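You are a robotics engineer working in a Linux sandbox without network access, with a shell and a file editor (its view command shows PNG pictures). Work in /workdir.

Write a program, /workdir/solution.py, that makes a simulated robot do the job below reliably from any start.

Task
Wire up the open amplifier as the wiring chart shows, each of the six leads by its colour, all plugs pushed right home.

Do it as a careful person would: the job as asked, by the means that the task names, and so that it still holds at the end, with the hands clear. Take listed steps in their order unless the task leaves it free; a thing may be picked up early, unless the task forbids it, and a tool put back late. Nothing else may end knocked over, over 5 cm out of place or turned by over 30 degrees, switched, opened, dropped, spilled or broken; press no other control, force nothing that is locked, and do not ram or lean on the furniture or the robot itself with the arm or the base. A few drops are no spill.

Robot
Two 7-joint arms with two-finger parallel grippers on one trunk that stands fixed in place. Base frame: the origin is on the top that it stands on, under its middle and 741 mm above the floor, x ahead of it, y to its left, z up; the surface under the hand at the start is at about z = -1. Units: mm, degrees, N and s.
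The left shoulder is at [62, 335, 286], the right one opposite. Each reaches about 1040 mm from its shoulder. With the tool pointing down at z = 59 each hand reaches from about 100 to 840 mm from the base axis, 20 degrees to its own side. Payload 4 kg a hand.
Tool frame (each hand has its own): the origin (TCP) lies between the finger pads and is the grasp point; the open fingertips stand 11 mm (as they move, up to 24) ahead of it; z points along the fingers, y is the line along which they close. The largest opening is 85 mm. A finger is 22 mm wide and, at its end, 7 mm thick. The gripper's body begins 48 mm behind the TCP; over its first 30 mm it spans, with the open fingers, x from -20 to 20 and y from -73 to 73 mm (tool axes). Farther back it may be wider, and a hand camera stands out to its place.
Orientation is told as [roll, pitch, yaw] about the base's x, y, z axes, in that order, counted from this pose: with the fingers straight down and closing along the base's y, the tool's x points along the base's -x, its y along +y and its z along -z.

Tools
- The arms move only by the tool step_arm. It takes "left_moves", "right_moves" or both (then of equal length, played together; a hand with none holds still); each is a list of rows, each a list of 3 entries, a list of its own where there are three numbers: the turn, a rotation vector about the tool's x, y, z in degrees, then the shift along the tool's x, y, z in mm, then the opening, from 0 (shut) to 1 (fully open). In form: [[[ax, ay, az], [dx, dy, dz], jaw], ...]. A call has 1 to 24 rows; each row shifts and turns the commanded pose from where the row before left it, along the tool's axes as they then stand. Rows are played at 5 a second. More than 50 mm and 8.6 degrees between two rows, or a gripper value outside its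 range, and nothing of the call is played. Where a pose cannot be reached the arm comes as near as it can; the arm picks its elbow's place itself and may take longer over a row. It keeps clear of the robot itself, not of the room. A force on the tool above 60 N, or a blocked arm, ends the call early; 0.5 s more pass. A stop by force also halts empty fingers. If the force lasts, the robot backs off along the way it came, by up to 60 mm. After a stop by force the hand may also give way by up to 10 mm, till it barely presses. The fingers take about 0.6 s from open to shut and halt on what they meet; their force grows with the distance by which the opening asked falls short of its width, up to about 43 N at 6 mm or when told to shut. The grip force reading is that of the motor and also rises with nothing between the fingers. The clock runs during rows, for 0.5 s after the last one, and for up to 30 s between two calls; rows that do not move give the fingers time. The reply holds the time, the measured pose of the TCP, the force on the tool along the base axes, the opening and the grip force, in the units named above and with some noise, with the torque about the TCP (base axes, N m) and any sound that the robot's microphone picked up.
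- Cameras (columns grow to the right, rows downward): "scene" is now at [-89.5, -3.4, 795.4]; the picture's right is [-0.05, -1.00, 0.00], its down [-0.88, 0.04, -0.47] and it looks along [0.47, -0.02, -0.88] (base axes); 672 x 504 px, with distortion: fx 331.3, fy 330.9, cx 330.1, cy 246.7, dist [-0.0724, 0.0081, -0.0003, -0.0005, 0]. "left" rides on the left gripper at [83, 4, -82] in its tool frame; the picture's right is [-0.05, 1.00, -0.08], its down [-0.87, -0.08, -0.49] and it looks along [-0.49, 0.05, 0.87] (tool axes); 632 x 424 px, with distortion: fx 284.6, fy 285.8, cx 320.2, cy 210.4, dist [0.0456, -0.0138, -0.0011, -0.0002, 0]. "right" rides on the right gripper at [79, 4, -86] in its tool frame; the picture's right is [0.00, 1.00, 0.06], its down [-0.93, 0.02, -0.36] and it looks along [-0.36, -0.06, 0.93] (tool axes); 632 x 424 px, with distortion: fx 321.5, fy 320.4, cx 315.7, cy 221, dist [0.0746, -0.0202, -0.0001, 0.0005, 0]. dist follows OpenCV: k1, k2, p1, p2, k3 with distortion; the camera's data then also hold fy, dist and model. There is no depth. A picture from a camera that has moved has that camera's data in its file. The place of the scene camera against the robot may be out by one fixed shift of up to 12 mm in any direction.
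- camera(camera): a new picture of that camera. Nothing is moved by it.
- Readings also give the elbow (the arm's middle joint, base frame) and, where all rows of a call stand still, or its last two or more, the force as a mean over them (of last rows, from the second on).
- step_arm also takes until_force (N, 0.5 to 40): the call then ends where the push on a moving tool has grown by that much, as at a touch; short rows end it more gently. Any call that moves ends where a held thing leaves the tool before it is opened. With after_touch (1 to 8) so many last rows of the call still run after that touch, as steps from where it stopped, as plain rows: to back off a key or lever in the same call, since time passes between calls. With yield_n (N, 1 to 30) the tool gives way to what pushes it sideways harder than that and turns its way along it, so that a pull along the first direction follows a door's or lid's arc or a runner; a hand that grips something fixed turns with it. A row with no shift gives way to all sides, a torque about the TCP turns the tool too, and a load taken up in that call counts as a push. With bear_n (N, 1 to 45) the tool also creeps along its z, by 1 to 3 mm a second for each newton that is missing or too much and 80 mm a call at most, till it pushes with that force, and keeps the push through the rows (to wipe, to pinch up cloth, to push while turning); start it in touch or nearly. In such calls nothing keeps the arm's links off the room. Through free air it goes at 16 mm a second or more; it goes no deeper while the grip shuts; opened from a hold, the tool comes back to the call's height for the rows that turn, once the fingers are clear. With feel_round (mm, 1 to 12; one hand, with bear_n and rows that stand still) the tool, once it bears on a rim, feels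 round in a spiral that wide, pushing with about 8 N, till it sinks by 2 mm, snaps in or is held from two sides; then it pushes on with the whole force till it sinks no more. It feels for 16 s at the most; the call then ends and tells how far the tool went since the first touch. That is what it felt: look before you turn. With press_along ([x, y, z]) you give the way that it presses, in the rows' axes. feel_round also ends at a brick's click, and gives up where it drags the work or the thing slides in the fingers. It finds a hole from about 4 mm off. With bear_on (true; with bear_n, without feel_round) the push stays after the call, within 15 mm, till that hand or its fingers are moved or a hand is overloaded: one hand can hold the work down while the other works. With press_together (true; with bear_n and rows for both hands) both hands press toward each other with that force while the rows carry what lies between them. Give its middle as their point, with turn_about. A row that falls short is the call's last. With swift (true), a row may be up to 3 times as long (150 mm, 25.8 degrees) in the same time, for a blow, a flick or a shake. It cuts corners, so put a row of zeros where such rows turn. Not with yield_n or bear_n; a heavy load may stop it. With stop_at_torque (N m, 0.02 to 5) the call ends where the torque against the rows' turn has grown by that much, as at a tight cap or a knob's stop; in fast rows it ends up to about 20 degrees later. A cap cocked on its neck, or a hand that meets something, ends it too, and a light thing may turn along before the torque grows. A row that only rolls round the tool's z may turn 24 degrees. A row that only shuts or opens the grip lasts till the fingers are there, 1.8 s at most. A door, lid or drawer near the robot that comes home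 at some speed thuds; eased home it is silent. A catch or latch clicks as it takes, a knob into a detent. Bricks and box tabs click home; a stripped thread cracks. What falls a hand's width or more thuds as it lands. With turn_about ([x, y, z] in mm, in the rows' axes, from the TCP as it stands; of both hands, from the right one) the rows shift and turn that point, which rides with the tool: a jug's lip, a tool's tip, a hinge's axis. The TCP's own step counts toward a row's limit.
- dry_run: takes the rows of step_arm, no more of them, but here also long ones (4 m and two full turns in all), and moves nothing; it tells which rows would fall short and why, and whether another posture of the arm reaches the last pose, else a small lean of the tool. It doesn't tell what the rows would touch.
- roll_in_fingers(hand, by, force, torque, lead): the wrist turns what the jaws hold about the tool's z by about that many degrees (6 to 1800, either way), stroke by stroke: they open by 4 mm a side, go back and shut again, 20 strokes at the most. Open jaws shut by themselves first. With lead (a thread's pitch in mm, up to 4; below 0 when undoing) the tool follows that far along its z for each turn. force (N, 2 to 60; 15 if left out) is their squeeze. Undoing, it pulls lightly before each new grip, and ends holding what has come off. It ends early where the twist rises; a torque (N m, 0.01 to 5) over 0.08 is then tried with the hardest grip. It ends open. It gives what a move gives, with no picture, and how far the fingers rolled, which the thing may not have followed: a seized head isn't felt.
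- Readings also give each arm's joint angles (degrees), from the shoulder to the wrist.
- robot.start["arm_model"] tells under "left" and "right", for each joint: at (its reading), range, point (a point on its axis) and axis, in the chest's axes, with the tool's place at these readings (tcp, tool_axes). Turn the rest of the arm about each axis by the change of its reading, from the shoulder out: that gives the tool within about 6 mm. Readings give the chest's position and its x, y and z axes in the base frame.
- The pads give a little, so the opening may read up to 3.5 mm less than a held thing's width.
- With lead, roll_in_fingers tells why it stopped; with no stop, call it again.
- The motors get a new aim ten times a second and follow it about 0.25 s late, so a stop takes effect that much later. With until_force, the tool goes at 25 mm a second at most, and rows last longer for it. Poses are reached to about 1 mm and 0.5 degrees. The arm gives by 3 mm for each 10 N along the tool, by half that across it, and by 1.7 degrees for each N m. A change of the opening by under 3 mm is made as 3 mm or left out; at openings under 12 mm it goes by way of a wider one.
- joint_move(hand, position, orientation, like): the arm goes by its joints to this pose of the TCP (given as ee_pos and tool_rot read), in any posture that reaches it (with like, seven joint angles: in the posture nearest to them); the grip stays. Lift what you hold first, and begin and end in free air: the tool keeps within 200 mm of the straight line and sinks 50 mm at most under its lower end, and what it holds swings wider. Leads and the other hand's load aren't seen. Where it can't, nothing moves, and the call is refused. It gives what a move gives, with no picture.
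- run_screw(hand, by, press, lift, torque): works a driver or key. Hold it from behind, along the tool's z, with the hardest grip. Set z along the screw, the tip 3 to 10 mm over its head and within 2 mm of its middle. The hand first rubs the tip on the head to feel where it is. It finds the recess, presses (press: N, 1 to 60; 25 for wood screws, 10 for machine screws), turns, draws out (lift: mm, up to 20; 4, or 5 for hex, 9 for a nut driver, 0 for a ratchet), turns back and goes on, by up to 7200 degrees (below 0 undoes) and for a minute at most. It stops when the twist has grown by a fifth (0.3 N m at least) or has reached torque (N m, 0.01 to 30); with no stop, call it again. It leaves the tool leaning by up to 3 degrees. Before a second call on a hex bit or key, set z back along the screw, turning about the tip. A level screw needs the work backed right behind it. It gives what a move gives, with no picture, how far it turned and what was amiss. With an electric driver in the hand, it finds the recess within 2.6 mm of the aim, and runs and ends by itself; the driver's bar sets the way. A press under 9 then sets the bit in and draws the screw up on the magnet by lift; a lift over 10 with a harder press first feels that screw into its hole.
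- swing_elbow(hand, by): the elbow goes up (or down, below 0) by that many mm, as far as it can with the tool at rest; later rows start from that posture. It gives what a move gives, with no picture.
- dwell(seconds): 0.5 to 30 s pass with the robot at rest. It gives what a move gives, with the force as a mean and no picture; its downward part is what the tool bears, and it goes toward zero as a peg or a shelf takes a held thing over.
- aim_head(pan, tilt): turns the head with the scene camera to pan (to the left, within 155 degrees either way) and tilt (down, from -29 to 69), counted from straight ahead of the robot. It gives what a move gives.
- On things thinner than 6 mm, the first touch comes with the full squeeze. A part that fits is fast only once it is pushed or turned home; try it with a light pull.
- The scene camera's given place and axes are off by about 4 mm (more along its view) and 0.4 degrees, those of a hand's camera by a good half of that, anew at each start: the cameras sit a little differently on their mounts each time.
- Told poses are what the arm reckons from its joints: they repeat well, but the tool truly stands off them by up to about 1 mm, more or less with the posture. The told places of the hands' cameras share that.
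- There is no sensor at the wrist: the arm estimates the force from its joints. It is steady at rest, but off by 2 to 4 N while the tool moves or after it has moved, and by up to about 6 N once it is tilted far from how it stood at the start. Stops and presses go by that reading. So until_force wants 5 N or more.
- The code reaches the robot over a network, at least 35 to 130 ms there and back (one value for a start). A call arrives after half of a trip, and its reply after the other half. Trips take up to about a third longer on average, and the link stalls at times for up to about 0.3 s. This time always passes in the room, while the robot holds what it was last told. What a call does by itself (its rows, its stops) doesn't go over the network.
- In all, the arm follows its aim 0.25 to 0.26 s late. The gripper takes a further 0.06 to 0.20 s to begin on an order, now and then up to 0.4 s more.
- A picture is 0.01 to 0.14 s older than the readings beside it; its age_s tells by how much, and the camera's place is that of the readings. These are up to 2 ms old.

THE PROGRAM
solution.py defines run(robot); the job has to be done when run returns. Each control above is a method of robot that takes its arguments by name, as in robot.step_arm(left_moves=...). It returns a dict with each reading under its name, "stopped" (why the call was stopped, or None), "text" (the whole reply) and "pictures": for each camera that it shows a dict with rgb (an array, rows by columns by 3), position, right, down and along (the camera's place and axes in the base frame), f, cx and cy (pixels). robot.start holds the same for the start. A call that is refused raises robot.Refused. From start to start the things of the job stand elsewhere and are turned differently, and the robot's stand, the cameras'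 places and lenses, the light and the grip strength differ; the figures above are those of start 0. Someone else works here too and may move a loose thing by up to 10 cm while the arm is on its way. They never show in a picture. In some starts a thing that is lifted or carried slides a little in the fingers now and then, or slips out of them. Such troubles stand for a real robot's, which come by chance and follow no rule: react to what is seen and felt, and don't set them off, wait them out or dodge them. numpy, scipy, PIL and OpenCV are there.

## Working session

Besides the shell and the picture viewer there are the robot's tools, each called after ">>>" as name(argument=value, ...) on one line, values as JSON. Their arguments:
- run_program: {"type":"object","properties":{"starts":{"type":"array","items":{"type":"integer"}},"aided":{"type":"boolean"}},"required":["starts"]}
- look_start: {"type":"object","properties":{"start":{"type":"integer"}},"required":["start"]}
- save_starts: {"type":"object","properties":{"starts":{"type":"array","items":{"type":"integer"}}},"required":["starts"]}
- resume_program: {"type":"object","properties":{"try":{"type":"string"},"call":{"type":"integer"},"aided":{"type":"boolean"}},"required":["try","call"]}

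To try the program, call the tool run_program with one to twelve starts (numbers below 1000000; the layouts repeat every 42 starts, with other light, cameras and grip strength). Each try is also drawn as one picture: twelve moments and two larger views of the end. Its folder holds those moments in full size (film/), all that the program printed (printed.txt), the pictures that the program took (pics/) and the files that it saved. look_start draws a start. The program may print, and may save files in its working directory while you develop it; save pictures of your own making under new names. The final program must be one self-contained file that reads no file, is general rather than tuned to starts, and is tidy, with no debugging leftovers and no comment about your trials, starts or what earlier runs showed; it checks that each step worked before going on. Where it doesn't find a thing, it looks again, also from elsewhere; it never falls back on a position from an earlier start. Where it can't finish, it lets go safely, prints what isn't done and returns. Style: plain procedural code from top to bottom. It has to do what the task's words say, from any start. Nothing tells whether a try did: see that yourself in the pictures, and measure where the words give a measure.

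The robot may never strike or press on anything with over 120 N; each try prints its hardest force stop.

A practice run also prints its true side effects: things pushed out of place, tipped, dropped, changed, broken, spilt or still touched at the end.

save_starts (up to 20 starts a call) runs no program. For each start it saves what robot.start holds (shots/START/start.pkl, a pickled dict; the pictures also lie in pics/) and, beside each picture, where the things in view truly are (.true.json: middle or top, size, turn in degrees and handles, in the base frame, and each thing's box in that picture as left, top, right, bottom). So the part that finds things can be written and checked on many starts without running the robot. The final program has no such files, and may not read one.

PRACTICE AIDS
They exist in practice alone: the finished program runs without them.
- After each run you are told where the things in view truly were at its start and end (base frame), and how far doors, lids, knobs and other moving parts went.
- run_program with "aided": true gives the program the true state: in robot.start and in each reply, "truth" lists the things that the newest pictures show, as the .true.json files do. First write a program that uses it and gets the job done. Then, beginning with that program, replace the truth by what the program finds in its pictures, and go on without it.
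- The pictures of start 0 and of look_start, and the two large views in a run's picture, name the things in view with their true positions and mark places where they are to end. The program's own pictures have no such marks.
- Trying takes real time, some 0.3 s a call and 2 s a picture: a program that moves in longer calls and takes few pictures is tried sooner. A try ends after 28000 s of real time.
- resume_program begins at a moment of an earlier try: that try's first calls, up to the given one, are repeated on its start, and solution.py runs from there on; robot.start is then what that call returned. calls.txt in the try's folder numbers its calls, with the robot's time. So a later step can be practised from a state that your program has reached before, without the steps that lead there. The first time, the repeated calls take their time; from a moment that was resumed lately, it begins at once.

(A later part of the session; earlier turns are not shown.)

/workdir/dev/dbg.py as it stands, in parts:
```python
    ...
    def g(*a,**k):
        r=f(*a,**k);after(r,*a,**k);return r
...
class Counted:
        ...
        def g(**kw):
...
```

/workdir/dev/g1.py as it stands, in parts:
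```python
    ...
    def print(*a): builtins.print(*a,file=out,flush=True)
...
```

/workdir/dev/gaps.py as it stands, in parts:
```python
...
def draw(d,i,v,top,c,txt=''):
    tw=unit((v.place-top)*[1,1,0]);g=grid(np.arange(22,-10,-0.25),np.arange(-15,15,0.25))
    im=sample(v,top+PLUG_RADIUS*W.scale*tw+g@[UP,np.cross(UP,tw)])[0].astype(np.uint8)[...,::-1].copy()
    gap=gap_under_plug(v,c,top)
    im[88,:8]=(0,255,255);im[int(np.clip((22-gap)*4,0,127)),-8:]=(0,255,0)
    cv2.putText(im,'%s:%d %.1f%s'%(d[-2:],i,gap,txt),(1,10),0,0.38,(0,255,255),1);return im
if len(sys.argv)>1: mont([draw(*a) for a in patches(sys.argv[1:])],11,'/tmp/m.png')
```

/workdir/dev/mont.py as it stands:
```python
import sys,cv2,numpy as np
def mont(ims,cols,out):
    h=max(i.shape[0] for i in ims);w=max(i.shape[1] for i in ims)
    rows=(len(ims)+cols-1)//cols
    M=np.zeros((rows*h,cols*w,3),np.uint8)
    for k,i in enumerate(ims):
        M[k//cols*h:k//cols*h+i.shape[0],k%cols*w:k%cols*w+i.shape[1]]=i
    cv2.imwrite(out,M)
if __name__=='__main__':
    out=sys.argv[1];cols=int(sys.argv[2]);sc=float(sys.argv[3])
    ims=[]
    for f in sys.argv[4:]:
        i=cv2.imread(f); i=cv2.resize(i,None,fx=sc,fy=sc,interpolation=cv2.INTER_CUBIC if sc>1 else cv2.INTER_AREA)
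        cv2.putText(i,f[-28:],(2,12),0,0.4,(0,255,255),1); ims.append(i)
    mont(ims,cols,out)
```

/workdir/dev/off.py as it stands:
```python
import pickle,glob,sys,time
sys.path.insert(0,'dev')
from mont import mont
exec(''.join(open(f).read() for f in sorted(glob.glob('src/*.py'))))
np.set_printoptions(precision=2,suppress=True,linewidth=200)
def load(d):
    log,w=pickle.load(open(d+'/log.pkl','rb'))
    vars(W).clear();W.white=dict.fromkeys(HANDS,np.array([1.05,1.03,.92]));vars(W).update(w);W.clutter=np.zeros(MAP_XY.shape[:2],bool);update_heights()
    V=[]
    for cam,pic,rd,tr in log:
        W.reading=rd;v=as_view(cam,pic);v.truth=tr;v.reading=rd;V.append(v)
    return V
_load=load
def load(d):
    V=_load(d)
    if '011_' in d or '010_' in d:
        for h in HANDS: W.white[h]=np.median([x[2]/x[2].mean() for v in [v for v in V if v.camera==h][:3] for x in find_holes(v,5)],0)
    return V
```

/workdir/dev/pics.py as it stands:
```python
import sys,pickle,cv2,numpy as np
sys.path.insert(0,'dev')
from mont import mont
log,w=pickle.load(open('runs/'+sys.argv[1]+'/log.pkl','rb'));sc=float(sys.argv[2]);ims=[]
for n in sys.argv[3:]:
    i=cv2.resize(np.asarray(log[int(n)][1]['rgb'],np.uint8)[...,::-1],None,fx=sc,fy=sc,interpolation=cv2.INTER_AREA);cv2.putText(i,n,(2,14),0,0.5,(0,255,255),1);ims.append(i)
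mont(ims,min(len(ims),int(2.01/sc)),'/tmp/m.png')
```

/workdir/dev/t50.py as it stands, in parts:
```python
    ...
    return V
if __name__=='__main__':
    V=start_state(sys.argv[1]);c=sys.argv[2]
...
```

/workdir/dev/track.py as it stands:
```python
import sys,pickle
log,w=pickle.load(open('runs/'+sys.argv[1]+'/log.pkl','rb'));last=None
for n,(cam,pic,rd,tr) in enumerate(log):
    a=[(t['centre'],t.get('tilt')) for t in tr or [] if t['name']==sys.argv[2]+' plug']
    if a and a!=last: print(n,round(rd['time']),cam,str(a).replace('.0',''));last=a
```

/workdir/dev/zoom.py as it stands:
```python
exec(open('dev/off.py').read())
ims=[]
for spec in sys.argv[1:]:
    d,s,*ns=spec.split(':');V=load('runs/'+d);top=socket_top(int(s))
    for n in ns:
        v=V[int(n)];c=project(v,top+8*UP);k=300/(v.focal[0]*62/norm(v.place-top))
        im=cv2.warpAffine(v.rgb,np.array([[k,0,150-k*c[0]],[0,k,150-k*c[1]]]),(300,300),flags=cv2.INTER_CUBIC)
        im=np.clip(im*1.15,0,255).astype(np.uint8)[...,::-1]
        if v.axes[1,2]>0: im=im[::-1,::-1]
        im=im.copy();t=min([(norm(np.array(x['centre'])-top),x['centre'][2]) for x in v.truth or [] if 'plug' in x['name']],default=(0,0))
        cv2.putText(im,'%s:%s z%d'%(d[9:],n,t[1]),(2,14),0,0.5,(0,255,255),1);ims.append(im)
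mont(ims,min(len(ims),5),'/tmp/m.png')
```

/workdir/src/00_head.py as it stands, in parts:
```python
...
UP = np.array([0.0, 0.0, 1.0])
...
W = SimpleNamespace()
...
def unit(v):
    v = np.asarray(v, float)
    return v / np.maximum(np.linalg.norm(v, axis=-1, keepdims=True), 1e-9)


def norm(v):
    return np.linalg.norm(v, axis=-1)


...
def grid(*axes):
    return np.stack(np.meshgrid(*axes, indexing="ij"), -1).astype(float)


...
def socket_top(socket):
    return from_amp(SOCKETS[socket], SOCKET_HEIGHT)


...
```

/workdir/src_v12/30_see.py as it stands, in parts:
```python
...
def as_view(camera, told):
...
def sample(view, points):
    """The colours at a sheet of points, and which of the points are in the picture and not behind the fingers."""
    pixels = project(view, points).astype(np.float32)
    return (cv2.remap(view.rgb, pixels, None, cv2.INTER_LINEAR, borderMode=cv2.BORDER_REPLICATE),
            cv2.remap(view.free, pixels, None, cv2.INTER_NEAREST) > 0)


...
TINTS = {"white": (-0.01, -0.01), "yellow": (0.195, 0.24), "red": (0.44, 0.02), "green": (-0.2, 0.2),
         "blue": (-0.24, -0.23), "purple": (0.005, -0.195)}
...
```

>>> run_program(starts=[327,302,333,344,369,305,306,307], aided=true)

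```text
start 327: the program ran to its end; ended at 1790 s after 961 calls; force stops 0; side effects: none; picture: runs/041_start327/film.png
truly, at the start (base frame, mm): yellow lead middle [88.0, 541.0, -5.0]; red lead middle [99.0, 24.0, -5.0]; red plug middle [88.0, 91.0, -2.0], turned -56.0 degrees; red plug middle [185.0, 72.0, -2.0], turned -10.0 degrees; white lead middle [255.0, 581.0, -5.0]; white plug middle [286.0, 497.0, -2.0], turned 51.0 degrees; white plug middle [329.0, 559.0, -2.0], turned 167.0 degrees; green lead middle [260.0, -25.0, -2.0]; green plug middle [295.0, 51.0, -1.0], turned -178.0 degrees; green plug middle [276.0, 40.0, -2.0], turned 172.0 degrees; blue lead middle [401.0, 553.0, -5.0]; blue plug middle [335.0, 514.0, -2.0], turned -31.0 degrees; blue plug middle [396.0, 463.0, -2.0], turned 154.0 degrees; purple lead middle [385.0, -79.0, -5.0]; purple plug middle [353.0, 16.0, -2.0], turned 179.0 degrees; purple plug middle [438.0, -36.0, -2.0], turned -179.0 degrees
truly, at the end (base frame, mm): yellow lead middle [350.0, 336.0, 93.0]; yellow plug middle [338.0, 282.0, 47.0], turned -156.0 degrees; yellow plug middle [342.0, 341.0, 47.0], turned -109.0 degrees; red lead middle [316.0, 258.0, 99.0]; red plug middle [336.0, 233.0, 46.0], turned 154.0 degrees; red plug middle [280.0, 215.0, 47.0], turned 133.0 degrees; white lead middle [259.0, 369.0, 78.0]; white plug middle [254.0, 317.0, 44.0], turned -84.0 degrees; green lead middle [224.0, 232.0, 62.0]; green plug middle [237.0, 218.0, 45.0], turned 162.0 degrees; blue lead middle [266.0, 178.0, 77.0]; purple lead middle [268.0, 143.0, 105.0]; purple plug middle [244.0, 135.0, 46.0], turned 120.0 degrees; purple plug middle [331.0, 134.0, 47.0], turned 48.0 degrees

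start 302: the program ran to its end; ended at 1672 s after 909 calls; force stops 0; side effects: none; picture: runs/041_start302/film.png
truly, at the start (base frame, mm): yellow lead middle [78.0, 662.0, 0.0]; yellow plug middle [58.0, 590.0, 4.0], turned 15.0 degrees; yellow plug middle [132.0, 589.0, 4.0], turned -147.0 degrees; red lead middle [165.0, 137.0, 0.0]; red plug middle [124.0, 215.0, 4.0], turned -175.0 degrees; red plug middle [229.0, 204.0, 4.0], turned -29.0 degrees; white lead middle [346.0, 768.0, 0.0]; white plug middle [299.0, 720.0, 4.0], turned -24.0 degrees; white plug middle [322.0, 679.0, 4.0], turned 156.0 degrees; green lead middle [349.0, 102.0, 1.0]; green plug middle [283.0, 154.0, 4.0], turned 55.0 degrees; green plug middle [322.0, 176.0, 4.0], turned 23.0 degrees; blue lead middle [453.0, 781.0, 0.0]; blue plug middle [416.0, 750.0, 4.0], turned -173.0 degrees; blue plug middle [444.0, 681.0, 4.0], turned 152.0 degrees; purple lead middle [390.0, 110.0, 2.0]
truly, at the end (base frame, mm): yellow lead middle [337.0, 482.0, 75.0]; yellow plug middle [343.0, 469.0, 59.0], turned 126.0 degrees; yellow plug middle [338.0, 534.0, 57.0], turned 148.0 degrees; red lead middle [291.0, 418.0, 81.0]; red plug middle [286.0, 390.0, 57.0], turned -167.0 degrees; red plug middle [345.0, 416.0, 57.0], turned -117.0 degrees; white lead middle [260.0, 528.0, 63.0]; white plug middle [245.0, 497.0, 54.0], turned 22.0 degrees; white plug middle [241.0, 566.0, 54.0], turned 153.0 degrees; green lead middle [239.0, 388.0, 78.0]; green plug middle [239.0, 386.0, 54.0], turned 129.0 degrees; green plug middle [248.0, 447.0, 54.0], turned -87.0 degrees; blue lead middle [292.0, 383.0, 102.0]; blue plug middle [349.0, 354.0, 57.0], turned -16.0 degrees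; blue plug middle [255.0, 342.0, 57.0], turned 113.0 degrees; purple lead middle [291.0, 291.0, 78.0]

start 333: the program ran to its end; ended at 1910 s after 958 calls; force stops 0; side effects: none; picture: runs/041_start333/film.png
truly, at the start (base frame, mm): yellow lead middle [157.0, 213.0, -2.0]; yellow plug middle [109.0, 143.0, 2.0], turned -8.0 degrees; yellow plug middle [205.0, 140.0, 2.0], turned -169.0 degrees; red lead middle [196.0, -273.0, -2.0]; red plug middle [146.0, -216.0, 2.0], turned 5.0 degrees; red plug middle [223.0, -189.0, 2.0], turned 6.0 degrees; white lead middle [295.0, 377.0, -2.0]; white plug middle [286.0, 286.0, 2.0], turned 28.0 degrees; white plug middle [350.0, 336.0, 2.0], turned -12.0 degrees; green lead middle [341.0, -217.0, -2.0]; green plug middle [277.0, -188.0, 2.0], turned 30.0 degrees; green plug middle [315.0, -129.0, 2.0], turned 40.0 degrees; blue lead middle [425.0, 317.0, -2.0]; blue plug middle [398.0, 237.0, 2.0], turned -165.0 degrees; blue plug middle [501.0, 265.0, 2.0], turned -147.0 degrees; purple lead middle [417.0, -257.0, -2.0]
truly, at the end (base frame, mm): yellow lead middle [409.0, 130.0, 73.0]; yellow plug middle [387.0, 83.0, 47.0], turned -119.0 degrees; yellow plug middle [383.0, 138.0, 47.0], turned -145.0 degrees; red lead middle [368.0, 9.0, 80.0]; red plug middle [342.0, 13.0, 47.0], turned 134.0 degrees; white lead middle [302.0, 146.0, 65.0]; white plug middle [304.0, 104.0, 45.0], turned 62.0 degrees; white plug middle [298.0, 163.0, 45.0], turned 74.0 degrees; green lead middle [333.0, 20.0, 87.0]; green plug middle [308.0, 62.0, 45.0], turned -11.0 degrees; green plug middle [301.0, 9.0, 45.0], turned -68.0 degrees; blue lead middle [354.0, 2.0, 107.0]; blue plug middle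 [396.0, -17.0, 47.0], turned -89.0 degrees; blue plug middle [316.0, -28.0, 47.0], turned -11.0 degrees; purple lead middle [338.0, -82.0, 99.0]; purple plug middle [400.0, -58.0, 47.0], turned 143.0 degrees

start 344: the program ran to its end; ended at 1632 s after 917 calls; force stops 0; side effects: none; picture: runs/041_start344/film.png
truly, at the start (base frame, mm): yellow lead middle [78.0, 662.0, 0.0]; yellow plug middle [58.0, 590.0, 4.0], turned 15.0 degrees; yellow plug middle [132.0, 589.0, 4.0], turned -147.0 degrees; red lead middle [165.0, 137.0, 0.0]; red plug middle [124.0, 215.0, 4.0], turned -175.0 degrees; red plug middle [229.0, 204.0, 4.0], turned -29.0 degrees; white lead middle [346.0, 768.0, 0.0]; white plug middle [299.0, 720.0, 4.0], turned -24.0 degrees; white plug middle [322.0, 679.0, 4.0], turned 156.0 degrees; green lead middle [349.0, 102.0, 1.0]; green plug middle [283.0, 154.0, 4.0], turned 55.0 degrees; green plug middle [322.0, 176.0, 4.0], turned 23.0 degrees; blue lead middle [453.0, 781.0, 0.0]; blue plug middle [416.0, 750.0, 4.0], turned -173.0 degrees; blue plug middle [444.0, 681.0, 4.0], turned 152.0 degrees; purple lead middle [390.0, 110.0, 2.0]
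truly, at the end (base frame, mm): yellow lead middle [332.0, 479.0, 79.0]; yellow plug middle [342.0, 469.0, 57.0], turned 88.0 degrees; yellow plug middle [338.0, 534.0, 57.0], turned 137.0 degrees; red lead middle [332.0, 386.0, 77.0]; red plug middle [286.0, 389.0, 57.0], turned -169.0 degrees; red plug middle [345.0, 416.0, 57.0], turned -119.0 degrees; white lead middle [230.0, 518.0, 65.0]; white plug middle [245.0, 497.0, 54.0], turned 88.0 degrees; white plug middle [241.0, 566.0, 54.0], turned 77.0 degrees; green lead middle [240.0, 388.0, 79.0]; green plug middle [239.0, 386.0, 54.0], turned 135.0 degrees; green plug middle [248.0, 447.0, 54.0], turned -87.0 degrees; blue lead middle [283.0, 336.0, 99.0]; blue plug middle [255.0, 342.0, 57.0], turned -92.0 degrees; blue plug middle [349.0, 353.0, 57.0], turned 70.0 degrees; purple lead middle [312.0, 290.0, 127.0]

start 369: the program ran to its end; ended at 2334 s after 1223 calls; force stops 0; side effects: none; picture: runs/041_start369/film.png
truly, at the start (base frame, mm): yellow lead middle [88.0, 541.0, -5.0]; red lead middle [99.0, 24.0, -5.0]; red plug middle [88.0, 91.0, -2.0], turned -56.0 degrees; red plug middle [185.0, 72.0, -2.0], turned -10.0 degrees; white lead middle [255.0, 581.0, -5.0]; white plug middle [286.0, 497.0, -2.0], turned 51.0 degrees; white plug middle [329.0, 559.0, -2.0], turned 167.0 degrees; green lead middle [260.0, -25.0, -2.0]; green plug middle [295.0, 51.0, -1.0], turned -178.0 degrees; green plug middle [276.0, 40.0, -2.0], turned 172.0 degrees; blue lead middle [401.0, 553.0, -5.0]; blue plug middle [335.0, 514.0, -2.0], turned -31.0 degrees; blue plug middle [396.0, 463.0, -2.0], turned 154.0 degrees; purple lead middle [385.0, -79.0, -5.0]; purple plug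 middle [353.0, 16.0, -2.0], turned 179.0 degrees; purple plug middle [438.0, -36.0, -2.0], turned -179.0 degrees
truly, at the end (base frame, mm): yellow lead middle [350.0, 331.0, 94.0]; yellow plug middle [338.0, 282.0, 47.0], turned -154.0 degrees; yellow plug middle [342.0, 341.0, 46.0], turned -112.0 degrees; red lead middle [298.0, 210.0, 111.0]; red plug middle [336.0, 233.0, 47.0], turned 155.0 degrees; red plug middle [280.0, 216.0, 47.0], turned 128.0 degrees; white lead middle [266.0, 363.0, 59.0]; white plug middle [254.0, 317.0, 44.0], turned 69.0 degrees; white plug middle [257.0, 380.0, 44.0], turned 76.0 degrees; green lead middle [218.0, 263.0, 76.0]; green plug middle [237.0, 218.0, 44.0], turned 163.0 degrees; green plug middle [251.0, 272.0, 44.0], turned -29.0 degrees; blue lead middle [275.0, 156.0, 80.0]; blue plug middle [246.0, 176.0, 46.0], turned -50.0 degrees; blue plug middle [333.0, 176.0, 47.0], turned 48.0 degrees; purple lead middle [266.0, 144.0, 104.0]

start 305: the program ran to its end; ended at 1693 s after 956 calls; force stops 0; side effects: none; picture: runs/041_start305/film.png
truly, at the start (base frame, mm): yellow lead middle [354.0, 396.0, -7.0]; yellow plug middle [303.0, 339.0, -4.0], turned -39.0 degrees; yellow plug middle [364.0, 318.0, -4.0], turned -172.0 degrees; red lead middle [229.0, -214.0, -7.0]; red plug middle [185.0, -126.0, -4.0], turned -174.0 degrees; red plug middle [301.0, -167.0, -4.0], turned -11.0 degrees; white lead middle [405.0, 376.0, -7.0]; white plug middle [390.0, 293.0, -4.0], turned 6.0 degrees; white plug middle [438.0, 309.0, -4.0], turned -158.0 degrees; green lead middle [357.0, -242.0, -7.0]; green plug middle [358.0, -163.0, -4.0], turned 150.0 degrees; green plug middle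 [397.0, -173.0, -4.0], turned -5.0 degrees; blue lead middle [515.0, 335.0, -7.0]; blue plug middle [571.0, 268.0, -4.0], turned 76.0 degrees; blue plug middle [564.0, 313.0, -4.0], turned 13.0 degrees; purple lead middle [383.0, -302.0, -6.0]
truly, at the end (base frame, mm): yellow lead middle [367.0, 120.0, 87.0]; yellow plug middle [400.0, 156.0, 42.0], turned -103.0 degrees; yellow plug middle [394.0, 100.0, 42.0], turned -133.0 degrees; red lead middle [340.0, 68.0, 99.0]; red plug middle [389.0, 54.0, 42.0], turned 164.0 degrees; red plug middle [335.0, 39.0, 42.0], turned 81.0 degrees; white lead middle [341.0, 150.0, 55.0]; white plug middle [321.0, 197.0, 40.0], turned 74.0 degrees; white plug middle [315.0, 138.0, 40.0], turned -130.0 degrees; green lead middle [334.0, 65.0, 92.0]; green plug middle [311.0, 95.0, 40.0], turned 77.0 degrees; green plug middle [294.0, 43.0, 40.0], turned 96.0 degrees; blue lead middle [324.0, 26.0, 89.0]; blue plug middle [384.0, -1.0, 42.0], turned -139.0 degrees; blue plug middle [301.0, 3.0, 42.0], turned -37.0 degrees; purple lead middle [338.0, -4.0, 59.0]

start 306: the program ran to its end; ended at 1950 s after 1056 calls; force stops 0; side effects: none; picture: runs/041_start306/film.png
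truly, at the start (base frame, mm): red lead middle [142.0, 28.0, 1.0]; red plug middle [101.0, 91.0, 5.0], turned 91.0 degrees; red plug middle [143.0, 112.0, 5.0], turned 17.0 degrees; white lead middle [351.0, 537.0, 1.0]; white plug middle [306.0, 476.0, 5.0], turned -20.0 degrees; white plug middle [362.0, 455.0, 5.0], turned -161.0 degrees; green lead middle [363.0, -66.0, 1.0]; green plug middle [311.0, -24.0, 5.0], turned -154.0 degrees; green plug middle [322.0, 18.0, 5.0], turned 105.0 degrees; blue lead middle [409.0, 593.0, 1.0]; blue plug middle [388.0, 531.0, 5.0], turned 145.0 degrees; blue plug middle [399.0, 508.0, 5.0], turned 163.0 degrees; purple lead middle [432.0, -53.0, 1.0]; purple plug middle [388.0, 36.0, 5.0], turned -169.0 degrees; purple plug middle [480.0, -2.0, 5.0], turned -161.0 degrees; wiring chart middle [582.0, 265.0, 131.0], turned -84.0 degrees
truly, at the end (base frame, mm): yellow lead middle [339.0, 331.0, 98.0]; yellow plug middle [358.0, 277.0, 58.0], turned -60.0 degrees; yellow plug middle [348.0, 341.0, 58.0], turned -98.0 degrees; red lead middle [312.0, 201.0, 93.0]; red plug middle [366.0, 224.0, 58.0], turned -52.0 degrees; red plug middle [310.0, 192.0, 58.0], turned 113.0 degrees; white lead middle [271.0, 340.0, 89.0]; white plug middle [259.0, 295.0, 55.0], turned 166.0 degrees; white plug middle [248.0, 364.0, 55.0], turned 78.0 degrees; green lead middle [279.0, 201.0, 76.0]; green plug middle [263.0, 184.0, 55.0], turned 59.0 degrees; green plug middle [267.0, 246.0, 55.0], turned 146.0 degrees; blue lead middle [316.0, 136.0, 76.0]; blue plug middle [283.0, 142.0, 58.0], turned -12.0 degrees; blue plug middle [376.0, 162.0, 58.0], turned 104.0 degrees; purple lead middle [342.0, 83.0, 114.0]

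start 307: the program ran to its end; ended at 1713 s after 892 calls; force stops 0; side effects: none; picture: runs/041_start307/film.png
truly, at the start (base frame, mm): yellow lead middle [155.0, 140.0, -4.0]; yellow plug middle [127.0, 68.0, 0.0], turned 154.0 degrees; yellow plug middle [147.0, 71.0, 0.0], turned -12.0 degrees; red lead middle [108.0, -227.0, -4.0]; red plug middle [59.0, -152.0, 0.0], turned 75.0 degrees; red plug middle [161.0, -164.0, 0.0], turned -11.0 degrees; white lead middle [378.0, 319.0, -4.0]; white plug middle [332.0, 256.0, 0.0], turned -180.0 degrees; white plug middle [408.0, 236.0, 0.0], turned -178.0 degrees; green lead middle [262.0, -309.0, -4.0]; green plug middle [288.0, -254.0, 0.0], turned 118.0 degrees; green plug middle [321.0, -243.0, 0.0], turned -27.0 degrees; blue lead middle [507.0, 291.0, -4.0]; blue plug middle [462.0, 238.0, 0.0], turned -45.0 degrees; blue plug middle [476.0, 221.0, 0.0], turned -22.0 degrees; purple lead middle [447.0, -290.0, -4.0]
truly, at the end (base frame, mm): yellow lead middle [335.0, 47.0, 62.0]; yellow plug middle [348.0, -8.0, 46.0], turned -57.0 degrees; yellow plug middle [351.0, 48.0, 45.0], turned -153.0 degrees; red lead middle [308.0, -39.0, 96.0]; red plug middle [293.0, -72.0, 45.0], turned 134.0 degrees; red plug middle [346.0, -54.0, 45.0], turned -33.0 degrees; white lead middle [299.0, 59.0, 90.0]; white plug middle [270.0, 84.0, 43.0], turned 118.0 degrees; white plug middle [267.0, 25.0, 43.0], turned -15.0 degrees; green lead middle [235.0, -38.0, 67.0]; green plug middle [265.0, -18.0, 43.0], turned -110.0 degrees; green plug middle [252.0, -70.0, 43.0], turned -28.0 degrees; blue lead middle [281.0, -85.0, 89.0]; blue plug middle [344.0, -108.0, 45.0], turned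 -119.0 degrees; blue plug middle [262.0, -110.0, 45.0], turned -15.0 degrees; purple lead middle [299.0, -114.0, 85.0]
```

```bash
cd /workdir; cat runs/041_*/printed.txt; python dev/brief.py runs/041_*; python dev/track.py 041_start302 yellow | cut -c1-200 | tail -n 20
```

```text
302: |R120 4 9 |G337 2 3s |Y573 7 8 |B768 5 pull 10 5 |P1155 6 move thud move 11 loop?F loop?F loop?F loop?F |W1475 0 1 END1672
305: |Y127 7 8p11X move 8 loop?F loop?F |R520 4 loop?F loop?F 9sp2 loop?F loop?F |G778 3s loop?F loop?F loop?F loop?F 2 |W1001 0 1 |B1220 5 10 |P1456 11 6 END1692
306: |Y119 7 8 |W324 0s move 1 loop?F loop?F |R628 4 loop?F loop?F move thud move 9 |G961 2 3 |B1187 5 move 10 |P1499 11sp9X 6 move 11 END1950
307: |Y125 7 8 loop?F loop?F |R357 4 loop?F loop?F pull 4 loop?F loop?F 9 loop?F loop?F |G701 move 2 3 |W989 1 0 |B1180 move 5 10 |P1494 11 6 END1713
327: |Y111 7 move 8 |W366 0 move 1 loop?F loop?F |R639 move 4 loop?F loop?F 9s |G941 move tx 2 3 |B1263 5 move 10 loop?F loop?F |P1564 6 11 END1790
333: |Y147 move 7 8 loop?F loop?F |R449 move tx loop?F loop?F 4 loop?F loop?F 9 loop?T TURNOVER AMP SNAG:with |G882 3 move 2 |W1143 0 loop?F loop?F move 1 |B1434 5 10 |P1690 6 11s END1910
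344: |R131 4 9 |G359 2 3s |Y628 7 8 loop?F loop?F |B850 5 loop?F loop?F move 10s loop?F loop?F |P1179 6s 11 loop?F loop?F loop?F loop?F |W1425 0 loop?F loop?F 1 END1632
369: |Y112 7s move tx tx tx move 8p2 |W556 0 pull 0 move move 1 loop?F loop?F |R1007 move 4 loop?F loop?F 9s loop?F loop?F |G1344 move tx loop?T TURNOVER SNAG:with SNAG:with SNAG:with SNAG:with SNAG:with SNAG:with 2 move 3 |B1797 5 move 10 loop?F loop?F loop?F loop?F |P2100 6 11 END2334
51 686 left [([266, 655, 9], 63)]
52 703 left [([350, 473, 119], 2), ([338, 534, 57], 2)]
53 704 left [([340, 470, 89], 2), ([338, 534, 57], 2)]
54 736 left [([343, 470, 58], 4), ([338, 534, 57], 1)]
58 768 left [([343, 470, 58], 4)]
60 863 left [([343, 470, 58], 4), ([338, 534, 57], 1)]
61 864 left [([343, 470, 58], 4)]
62 891 left [([343, 469, 58], 4), ([338, 534, 57], 1)]
64 908 left [([343, 469, 58], 4)]
65 923 left [([343, 469, 58], 4), ([338, 534, 57], 1)]
67 1004 right [([343, 469, 59], 4), ([338, 534, 57], 1)]
94 1382 left [([343, 469, 59], 4)]
97 1430 left [([343, 469, 59], 3)]
98 1444 left [([343, 469, 59], 3), ([338, 534, 57], 1)]
105 1472 left [([343, 469, 59], 3)]
106 1475 left [([343, 469, 59], 3), ([338, 534, 57], 1)]
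110 1558 left [([343, 469, 59], 4), ([338, 534, 57], 1)]
114 1591 left [([343, 469, 59], 4)]
115 1610 left [([343, 469, 59], 4), ([338, 534, 57], 1)]
117 1646 left [([343, 469, 59], 3), ([338, 534, 57], 1)]
```

```bash
cd /workdir && awk '$1>=660 && $1<=745' runs/041_start302/log.txt | cut -c1-420; python dev/zoom.py 041_start302:8:52:53:54:55:56; cp /tmp/m.png /tmp/m1.png; python dev/pics.py 041_start302 1 53 54
```

```text
  680 1357   pick ('left', '[266. 655.  10.] h105 t27 s1.80', 'lean 45 skew 0.0 cost 6.9 onward 4.9 sock 8')
  680 1357 find yellow pick #50 ['[266. 655.  10.] h105 t27 s1.80'] [([266.0, 655.0, 9.0], 63), ([338.0, 534.0, 57.0], 2)]
  686 1360     refine #51 (array([0. , 0.1]), 0)
  691 1364   take_up [ 7.1 -0.  34. ] skew 0.0 back 19.3 gap 13.9 26.7 tip z 10.67 ([266.0, 655.0, 9.0], 63) call 353
  691 1364   route sock 8 side 20 way False [-24.  55.   0.  84.   3.  86.   2.] 4.9 rank 0/7
  703 1387     sight #52 [ 0.3 -0.5 -0. ] [0, 6, 8, 10, 11]
  704 1390     sight #53 [ 0.  -0.5 -0.2] [1, 6, 8, 10, 11]
  709 1397     touch 16 [0.4 5.1 9.5] 5.6 ([343.0, 465.0, 67.0], 2)
  712 1402     probe [0.3 0.5 7. ] 6.7 ([341.0, 469.0, 64.0], 2)
  718 1411   heard snap
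  718 1411     bear 21.0 True [ 1.   0.3 -0.2] 22.1 ([342.0, 469.0, 58.0], 0) | 0.4,6.8,6,2 0.7,5.4,7,2 0.5,4.6,10,1 0.6,3.9,13,1 0.7,3.6,15,1 0.5,1.9,17,1 0.6,1.2,19,1 1.0,-0.2,21,0!
  727 1425     touch 14 [-9.7  0.2 31.9] 4.7 ([343.0, 470.0, 59.0], 3)
  735 1444     finish True True | 1.0,1.1,1,1 -9.7,31.5,8,3 -9.4,31.3,14,4 -9.7,26.4,6,4 -9.7,26.1,11,4 -9.7,26.1,16,4 -9.4,25.9,21,4 -9.6,24.4,23,5 -9.8,23.3,27,5 -9.6,23.0,31,6 -10.3,23.0,2,5
  736 1446     GAP #54 0.2 ([343.0, 470.0, 58.0], 4) 13.66
  736 1446   PUSH 8 True left probes 1 shoulder 0 lean 45.0 tip 10.67 err (array([-2.2,  0.3,  6. ]), 2, 4) call 393
```

View /tmp/m1.png

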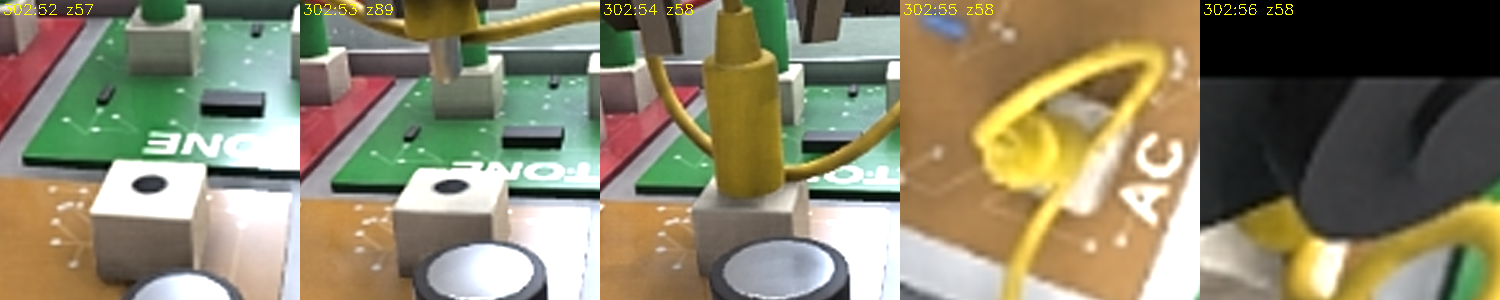

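View /tmp/m.png

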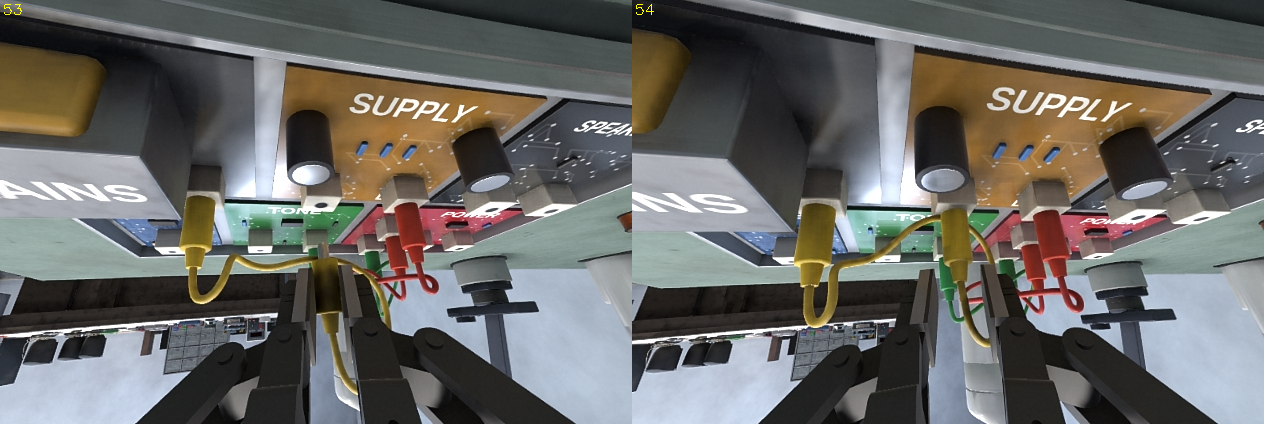

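```bash
cd /workdir && cat > dev/t55.py <<'EOF'
exec(open('dev/off.py').read())
import re,os
out=[]
for d in sorted(glob.glob('runs/0[234]*')):
    if not os.path.exists(d+'/log.pkl') or not os.path.exists(d+'/log.txt'): continue
    txt=open(d+'/log.txt').read()
    if 'GAP #' not in txt: continue
    log,w=pickle.load(open(d+'/log.pkl','rb'))
    if 'gaps' not in w: continue
    vars(W).clear();vars(W).update(w)
    G={g[0]:g for g in w['gaps']};last=None;sights=[];first=None;gaps=[];bears=[]
    for l in txt.splitlines():
        if m:=re.search(r'route sock (\d+) side \S+ way (\S+)',l): first=m[2]!='False';sights=[];gaps=[];bears=[]
        elif m:=re.search(r'sight #(\d+)',l): sights.append(int(m[1]))
        elif m:=re.search(r'bear (\S+) (\w+) \[.*?\] (\S+)',l): bears.append((m[2],m[3]))
        elif m:=re.search(r'GAP #(\d+)',l): gaps.append(int(m[1]))
        elif m:=re.search(r'PUSH (\d+) (\w+) (\w+) .* lean (\S+)',l):
            if gaps and gaps[0] in G:
                n,top,c=G[gaps[0]];vs=[]
                for k in sights[-2:]+[n]:
                    cam,pic,rd,tr=log[k];W.reading=rd;v=as_view(cam,pic);v.rgb=v.rgb.astype(np.uint8);v.reading=rd;vs.append(v)
                zs=[(t['centre'][2],t.get('tilt')) for _,_,_,tr in log[n:n+25] for t in tr or [] if t['name']==c+' plug' and norm(np.array(t['centre'])-top-12*UP)<9]
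                out.append(dict(run=d[5:],n=n,top=top,c=c,socket=int(m[1]),ok=m[2]=='True',lean=float(m[4]),first=first,zs=zs,views=vs,scale=W.scale,fix=W.camera_fix,white=W.white,bears=bears))
            gaps=[]
    mine=[o for o in out if o['run']==d[5:] and o['zs']]
    for o in mine: o['z']=np.mean([z[0] for z in o['zs']])+2.5*o['scale']*(o['socket']<4)
    for o in mine: o['dz']=o['z']-np.mean(sorted(x['z'] for x in mine)[:max(1,len(mine)*5//6)])
    for o in out:
        if o['run']==d[5:] and o['first']: o['views']=None
pickle.dump(out,open('/tmp/pushes.pkl','wb'))
print(len(out),len({o['run'] for o in out}),sum(not o['first'] for o in out))
for f in (True,False): print(f,np.histogram([o['dz'] for o in out if 'dz' in o and o['ok'] and o['first']==f],np.arange(-1.5,3.6,.5))[0])
for o in out:
    if o.get('dz',0)>0.95: print(o['run'],o['n'],o['c'],o['socket'],o['ok'],'first' if o['first'] else 'second',round(o['dz'],1),o['zs'][:1],o['bears'])
EOF
python dev/t55.py; ls -la /tmp/pushes.pkl
```

```text
1153 96 525
True [  1   3 200 217  24   5   2   0   0   0]
False [  0   2 150 159  33   3   3   4   0   0]
025_start92 49 red 9 False second 2.4 [(61.0, 10)] [('False', '3.7'), ('False', '11.0')]
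025_start92 58 red 9 False second 2.4 [(61.0, 10)] [('False', '-0.4'), ('False', '1.6')]
025_start92 66 red 9 False second 2.4 [(61.0, 8)] [('False', '3.0'), ('False', '0.4')]
025_start92 75 red 9 False second 2.4 [(61.0, 6)] [('False', '4.2'), ('False', '0.2')]
026_start90 50 red 4 True first 1.3 [(44.0, 2)] [('True', '-1.2')]
028_start126 109 white 1 True second 1.7 [(55.0, 1)] [('False', '24.1'), ('True', '33.4')]
028_start134 107 blue 10 True second 1.1 [(58.0, 4)] [('True', '13.3')]
030_start46 37 white 0 True first 1.2 [(47.0, 0)] [('True', '15.5')]
030_start46 44 white 1 True second 1.2 [(47.0, 1)] [('False', '23.9'), ('True', '8.7')]
033_start165 53 green 2 False first 1.2 [(46.0, 3)] [('False', '24.3'), ('True', '25.3')]
033_start165 88 green 2 True second 2.1 [(45.0, 0)] [('False', '21.4'), ('True', '26.8')]
033_start176 78 white 1 True second 1.8 [(56.0, 2)] [('False', '23.4'), ('True', '27.5')]
034_start165 60 green 2 True second 2.2 [(47.0, 2)] [('True', '15.0')]
037_start236 117 red 4 True first 1.1 [(46.0, 3)] [('False', '22.5'), ('True', '18.5')]
037_start236 125 red 4 True first 1.7 [(47.0, 5)] [('False', '20.8'), ('True', '28.0')]
038_start302 113 yellow 8 True first 1.6 [(57.0, 3)] [('True', '8.6')]
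038_start302 127 yellow 8 True second 2.2 [(59.0, 3)] [('True', '17.7')]
038_start302 204 white 1 True second 2.4 [(56.0, 2)] [('False', '22.0'), ('True', '28.7')]
038_start333 69 green 2 True second 1.0 [(45.0, 2)] [('True', '20.0')]
039_start304 18 red 4 True first 1.0 [(51.0, 1)] [('True', '13.3')]
040_start333 18 blue 5 True first 1.0 [(47.0, 3)] [('False', '24.5'), ('True', '19.1')]
041_start302 54 yellow 8 True second 1.6 [(58.0, 4)] [('True', '22.1')]
-rw-r--r-- 1 agent agent 1692380447 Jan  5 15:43 /tmp/pushes.pkl
```

```bash
cd /workdir && cat > dev/t56.py <<'EOF'
exec(open('dev/off.py').read())
out=pickle.load(open('/tmp/pushes.pkl','rb'))
out=[o for o in out if o['views']]
# keep rectified sheets only
for o in out:
    W.scale=o['scale'];W.camera_fix=o['fix'];W.white=o['white'];o['sheets']=[]
    for v in o['views'][-2:]:
        v.rgb=v.rgb.astype(np.float32)
        toward=unit((v.place-o['top'])*[1,1,0]);left=np.cross(UP,toward)
        g=grid(np.arange(55,-15,-0.4),np.arange(-30,30,0.4))
        rgb,free=sample(v,o['top']+g[...,:1]*UP+g[...,1:]*left)
        o['sheets'].append((rgb.astype(np.uint8),free,v.camera,np.degrees(np.arcsin(unit(v.place-o['top'])[2]))))
    o['views']=None
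pickle.dump(out,open('/tmp/sheets.pkl','wb'))
EOF
python dev/t56.py; cat > dev/t57.py <<'EOF'
exec(open('dev/off.py').read())
out=pickle.load(open('/tmp/sheets.pkl','rb'))
def show(os,ks=(0,1),cols=9):
    ims=[]
    for o in os:
        im=np.vstack([np.clip(o['sheets'][k][0]*1.25,0,255).astype(np.uint8)[(0 if k==0 else 50):,:,::-1] for k in ks]).copy()
        cv2.putText(im,'%s:%d %.1f'%(o['run'].replace('_start','_')[1:],o['n'],o.get('dz',9)),(2,12),0,0.4,(0,255,255),1);ims.append(im)
    mont(ims,min(cols,len(ims)),'/tmp/m.png')
if __name__=='__main__':
    show([o for o in out if o['ok'] and o.get('dz',0)>0.95]+[o for o in out if not o['ok']][:18])
EOF
python dev/t57.py
```

```text
(no output)
```

View /tmp/m.png

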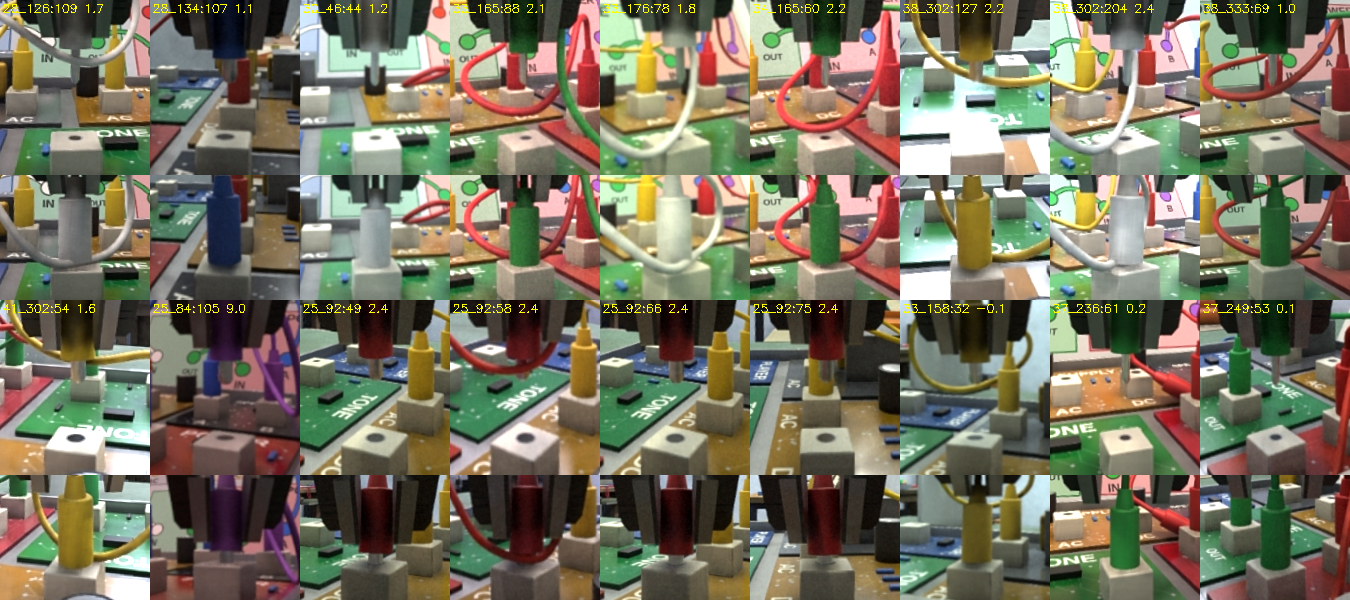

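```bash
cd /workdir && rm /tmp/pushes.pkl; cat > dev/t58.py <<'EOF'
exec(open('dev/off.py').read())
import re,os
out=[]
wrap=lambda a:(a+180)%360-180
for d in sorted(glob.glob('runs/0[234]*')):
    if not os.path.exists(d+'/log.pkl') or not os.path.exists(d+'/log.txt'): continue
    txt=open(d+'/log.txt').read()
    if 'PUSH' not in txt or '036_' in d or '037_' in d: continue
    log,w=pickle.load(open(d+'/log.pkl','rb'))
    vars(W).clear();vars(W).update(w)
    m=re.search(r'study True \[\s*(\S+)\s+(\S+)\s*\] (\S+)',txt);W.amp_middle=np.array([float(m[1]),float(m[2])]);W.amp_yaw=np.radians(float(m[3]))
    o=None;pk=None
    for l in txt.splitlines():
        if m:=re.search(r"  pick \('(\w+)', '\[ *(\S+) +(\S+) +(\S+)\] h(\S+) t(\S+)",l): pk=(m[1],float(m[2]),float(m[3]),float(m[5]),float(m[6]))
        elif m:=re.search(r'find (\w+) (\w+)',l): c=m[1]
        elif m:=re.search(r'INSPECT #\d+ (\{.*\}|set\(\)) \[ *([-\d.]+) +([-\d.]+)',l): W.amp_middle=W.amp_middle+[float(m[2]),float(m[3])]
        elif m:=re.search(r'route sock (\d+) side (\S+) way (\S+)',l):
            o=dict(run=d[5:],socket=int(m[1]),side=float(m[2]),c=c,pick=pk,sights=[],bears=[],gap=None) if m[3]=='False' and pk else None
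        elif not o: continue
        elif m:=re.search(r'sight #(\d+) \[ *(\S+) +(\S+) +(\S+) *\]',l): o['sights'].append(int(m[1]));o['top']=socket_top(o['socket'])+[float(m[k]) for k in(2,3,4)]
        elif m:=re.search(r'bear (\S+) (\w+) \[.*?\] (\S+)',l): o['bears'].append((m[2],m[3]))
        elif m:=re.search(r'GAP #(\d+)',l): o['gap']=o['gap'] or int(m[1])
        elif m:=re.search(r'PUSH (\d+) (\w+) (\w+) probes (\d+).* lean (\S+)',l):
            if len(o['sights'])>1:
                o.update(ok=m[2]=='True',lean=float(m[5]),probes=int(m[4]),scale=W.scale,white=W.white,n=o['sights'][-1],sheets=[])
                a=socket_top(sum(W.wiring[c])-o['socket']);ang=lambda v:np.degrees(np.arctan2(v[1],v[0]))
                al=ang(np.array(pk[1:3])-a[:2]);ga=ang(o['top']-a)
                o.update(phi=wrap(ga-al),delta=wrap(o['side']-pk[3]),bend=wrap(pk[3]-al),rel=wrap(o['side']-ga))
                o['T']=2*o['phi']-o['delta']-0.5*o['bend']
                for k in [o['n']]+[o['gap']]*bool(o['gap']):
                    cam,pic,rd,tr=log[k];W.reading=rd;v=as_view(cam,pic)
                    toward=unit((v.place-o['top'])*[1,1,0]);g=grid(np.arange(55,-15,-0.4),np.arange(-30,30,0.4))
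                    rgb,free=sample(v,o['top']+g[...,:1]*UP+g[...,1:]*np.cross(UP,toward));o['sheets'].append((rgb.astype(np.uint8),free,cam))
                out.append(o)
            o=None
old={(o['run'],o['n']):o.get('dz',0) for o in pickle.load(open('/tmp/sheets.pkl','rb'))}
for o in out: o['dz']=old.get((o['run'],o['gap']),0)
pickle.dump(out,open('/tmp/second.pkl','wb'))
print(len(out))
for c in TINTS: print(c,np.histogram([abs(o['T']) for o in out if o['c']==c],np.arange(0,421,30))[0])
for o in sorted(out,key=lambda o:abs(o['T'])):
    if not o['ok'] or o['dz']>1.4: print(o['run'],o['n'],o['c'],o['socket'],o['ok'],'T%d phi%d d%d rel%d'%(o['T'],o['phi'],o['delta'],o['rel']),'p',o['probes'],o['bears'])
EOF
python dev/t58.py
```

```text
638
white [ 5  2  6  4 13  5 19  7 11  1  1  0  7  5]
yellow [ 0  0  0  1  8 12 23 10  3  1  0  0  0  6]
red [ 0  0  2  1  3  6 13  8  4  2  0  0  5 27]
green [ 1  9 16 19 11  3  3 14  9  6  1  0  0  0]
blue [ 0  1  4  7 12 15 13 10 11 15  0  0  1  4]
purple [ 2 14 13 16 10 12  7  7  8  6  0  0  0  0]
021_start47 148 white 0 False T0 phi-50 d-104 rel-46 p 1 []
026_start61 180 purple 11 False T42 phi35 d7 rel15 p 11 []
038_start333 146 purple 6 False T-47 phi-49 d-78 rel24 p 3 [('False', '20.9'), ('False', '11.6')]
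021_start47 139 white 0 False T-60 phi-49 d-11 rel-16 p 1 []
025_start84 104 purple 6 False T-66 phi-42 d-18 rel23 p 1 [('False', '1.4'), ('False', '4.8')]
021_start49 138 white 0 False T72 phi1 d-74 rel-64 p 1 []
021_start42 88 green 2 False T-72 phi-50 d-4 rel-3 p 0 []
026_start56 53 green 3 False T77 phi30 d-5 rel-57 p 1 [('False', '2.4'), ('False', '-0.3')]
021_start44 187 blue 5 False T-87 phi-118 d-175 rel-5 p 1 []
026_start90 94 red 9 False T-89 phi-138 d-169 rel-67 p 1 [('False', '1.9')]
021_start44 202 blue 5 False T-96 phi-113 d-143 rel-5 p 0 []
038_start333 132 purple 6 False T-97 phi-48 d-15 rel63 p 1 [('False', '21.5'), ('False', '1.4')]
021_start52 76 green 3 False T103 phi45 d0 rel-69 p 1 []
038_start333 154 purple 6 False T-114 phi-48 d-9 rel93 p 1 [('False', '24.2'), ('False', '36.1')]
021_start47 154 white 0 False T-119 phi-51 d0 rel83 p 1 []
021_start46 100 purple 6 False T-132 phi-28 d81 rel100 p 1 []
021_start53 24 yellow 8 False T-139 phi-151 d-171 rel-3 p 1 []
021_start47 44 yellow 8 False T-139 phi-175 d-180 rel-66 p 1 []
021_start42 152 white 1 False T-140 phi-107 d-87 rel44 p 1 []
033_start165 87 green 2 True T-140 phi-71 d-11 rel75 p 1 [('False', '21.4'), ('True', '26.8')]
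021_start51 28 yellow 8 False T140 phi150 d170 rel0 p 1 []
033_start165 102 white 0 False T-142 phi-72 d-16 rel82 p 0 []
033_start158 31 yellow 8 False T149 phi160 d162 rel18 p 1 [('True', '16.4')]
021_start50 110 blue 10 False T179 phi107 d50 rel-86 p 1 []
026_start92 77 blue 10 False T187 phi111 d45 rel-87 p 2 [('False', '2.9'), ('False', '2.2')]
038_start302 203 white 1 True T191 phi57 d-85 rel-124 p 1 [('False', '22.0'), ('True', '28.7')]
041_start305 25 yellow 8 False T191 phi169 d140 rel-13 p 11 []
034_start176 198 white 1 False T191 phi60 d-78 rel-123 p 1 [('False', '23.4'), ('False', '20.9')]
026_start59 67 red 9 False T-191 phi-170 d-133 rel4 p 11 []
033_start176 77 white 1 True T192 phi60 d-80 rel-122 p 1 [('False', '23.4'), ('True', '27.5')]
035_start207 85 white 1 False T193 phi148 d122 rel-63 p 2 []
025_start92 57 red 9 False T205 phi153 d123 rel-73 p 1 [('False', '-0.4'), ('False', '1.6')]
026_start90 56 red 9 False T-218 phi-178 d-122 rel23 p 1 [('False', '2.1'), ('False', '-0.1')]
025_start92 48 red 9 False T220 phi150 d94 rel-82 p 1 [('False', '3.7'), ('False', '11.0')]
028_start132 112 purple 11 False T221 phi153 d106 rel-88 p 11 []
025_start92 65 red 9 False T224 phi152 d92 rel-83 p 1 [('False', '3.0'), ('False', '0.4')]
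038_start300 114 purple 11 False T232 phi150 d62 rel-77 p 8 [('False', '18.3')]
033_start153 152 yellow 8 False T-235 phi-155 d-77 rel81 p 0 []
025_start92 74 red 9 False T245 phi157 d97 rel-114 p 1 [('False', '4.2'), ('False', '0.2')]
033_start153 107 purple 11 False T247 phi153 d66 rel-100 p 0 []
021_start47 38 yellow 8 False T-248 phi-174 d-80 rel53 p 1 []
032_start37 59 green 2 False T-262 phi-131 d32 rel96 p 3 [('False', '10.6')]
026_start61 106 blue 10 False T274 phi170 d51 rel-87 p 1 [('False', '-1.5'), ('False', '-0.9')]
034_start165 59 green 2 True T-276 phi-166 d-24 rel76 p 1 [('True', '15.0')]
021_start47 180 purple 11 False T278 phi176 d62 rel-90 p 1 []
021_start42 195 green 2 False T-292 phi-57 d157 rel-104 p 3 []
021_start42 119 blue 10 False T-386 phi-118 d118 rel-58 p 1 []
028_start126 108 white 1 True T-398 phi-143 d104 rel-95 p 1 [('False', '24.1'), ('True', '33.4')]
041_start302 53 yellow 8 True T399 phi153 d-85 rel106 p 1 [('True', '22.1')]
026_start54 39 red 9 False T-405 phi-143 d101 rel-78 p 1 [('False', '1.6'), ('False', '3.1')]
021_start48 79 red 9 False T-412 phi-132 d148 rel-80 p 0 []
021_start48 64 red 9 False T-425 phi-123 d166 rel-45 p 1 []
033_start159 110 red 9 False T-427 phi-163 d92 rel-86 p 11 [('False', '21.3')]
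038_start302 126 yellow 8 True T430 phi157 d-113 rel86 p 1 [('True', '17.7')]
021_start47 93 red 9 False T-435 phi-173 d68 rel-77 p 1 []
033_start162 74 red 9 False T-437 phi-167 d96 rel-85 p 1 [('False', '20.7'), ('False', '11.7')]
026_start56 74 blue 10 False T-437 phi-175 d70 rel-82 p 1 [('False', '-0.6'), ('False', '-1.7')]
035_start165 45 red 9 False T-442 phi-143 d178 rel-83 p 1 [('False', '22.9'), ('False', '2.3')]
035_start207 45 red 9 False T-455 phi-154 d162 rel-73 p 7 [('False', '18.8')]
034_start207 102 white 1 False T-455 phi-178 d111 rel-94 p 1 [('False', '0.8')]
034_start207 45 red 9 False T-456 phi-156 d158 rel-73 p 3 [('False', '19.4'), ('False', '23.3')]
021_start47 32 yellow 8 False T-467 phi-176 d123 rel-75 p 1 []
021_start44 51 red 9 False T-468 phi-178 d115 rel-72 p 0 []
026_start90 62 red 9 False T-479 phi-179 d128 rel-67 p 1 [('False', '0.2')]
035_start218 42 white 1 False T-500 phi-170 d167 rel-37 p 2 [('False', '20.9')]
021_start44 29 yellow 8 False T-520 phi-165 d177 rel8 p 3 []
026_start54 110 white 1 False T521 phi170 d-171 rel1 p 0 []
026_start89 29 yellow 8 False T-528 phi-177 d159 rel3 p 1 [('False', '3.3'), ('False', '1.1')]
021_start47 26 yellow 8 False T-529 phi-175 d168 rel3 p 1 []
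028_start100 28 yellow 8 False T-531 phi-170 d174 rel18 p 1 [('False', '21.6'), ('False', '28.2')]
```

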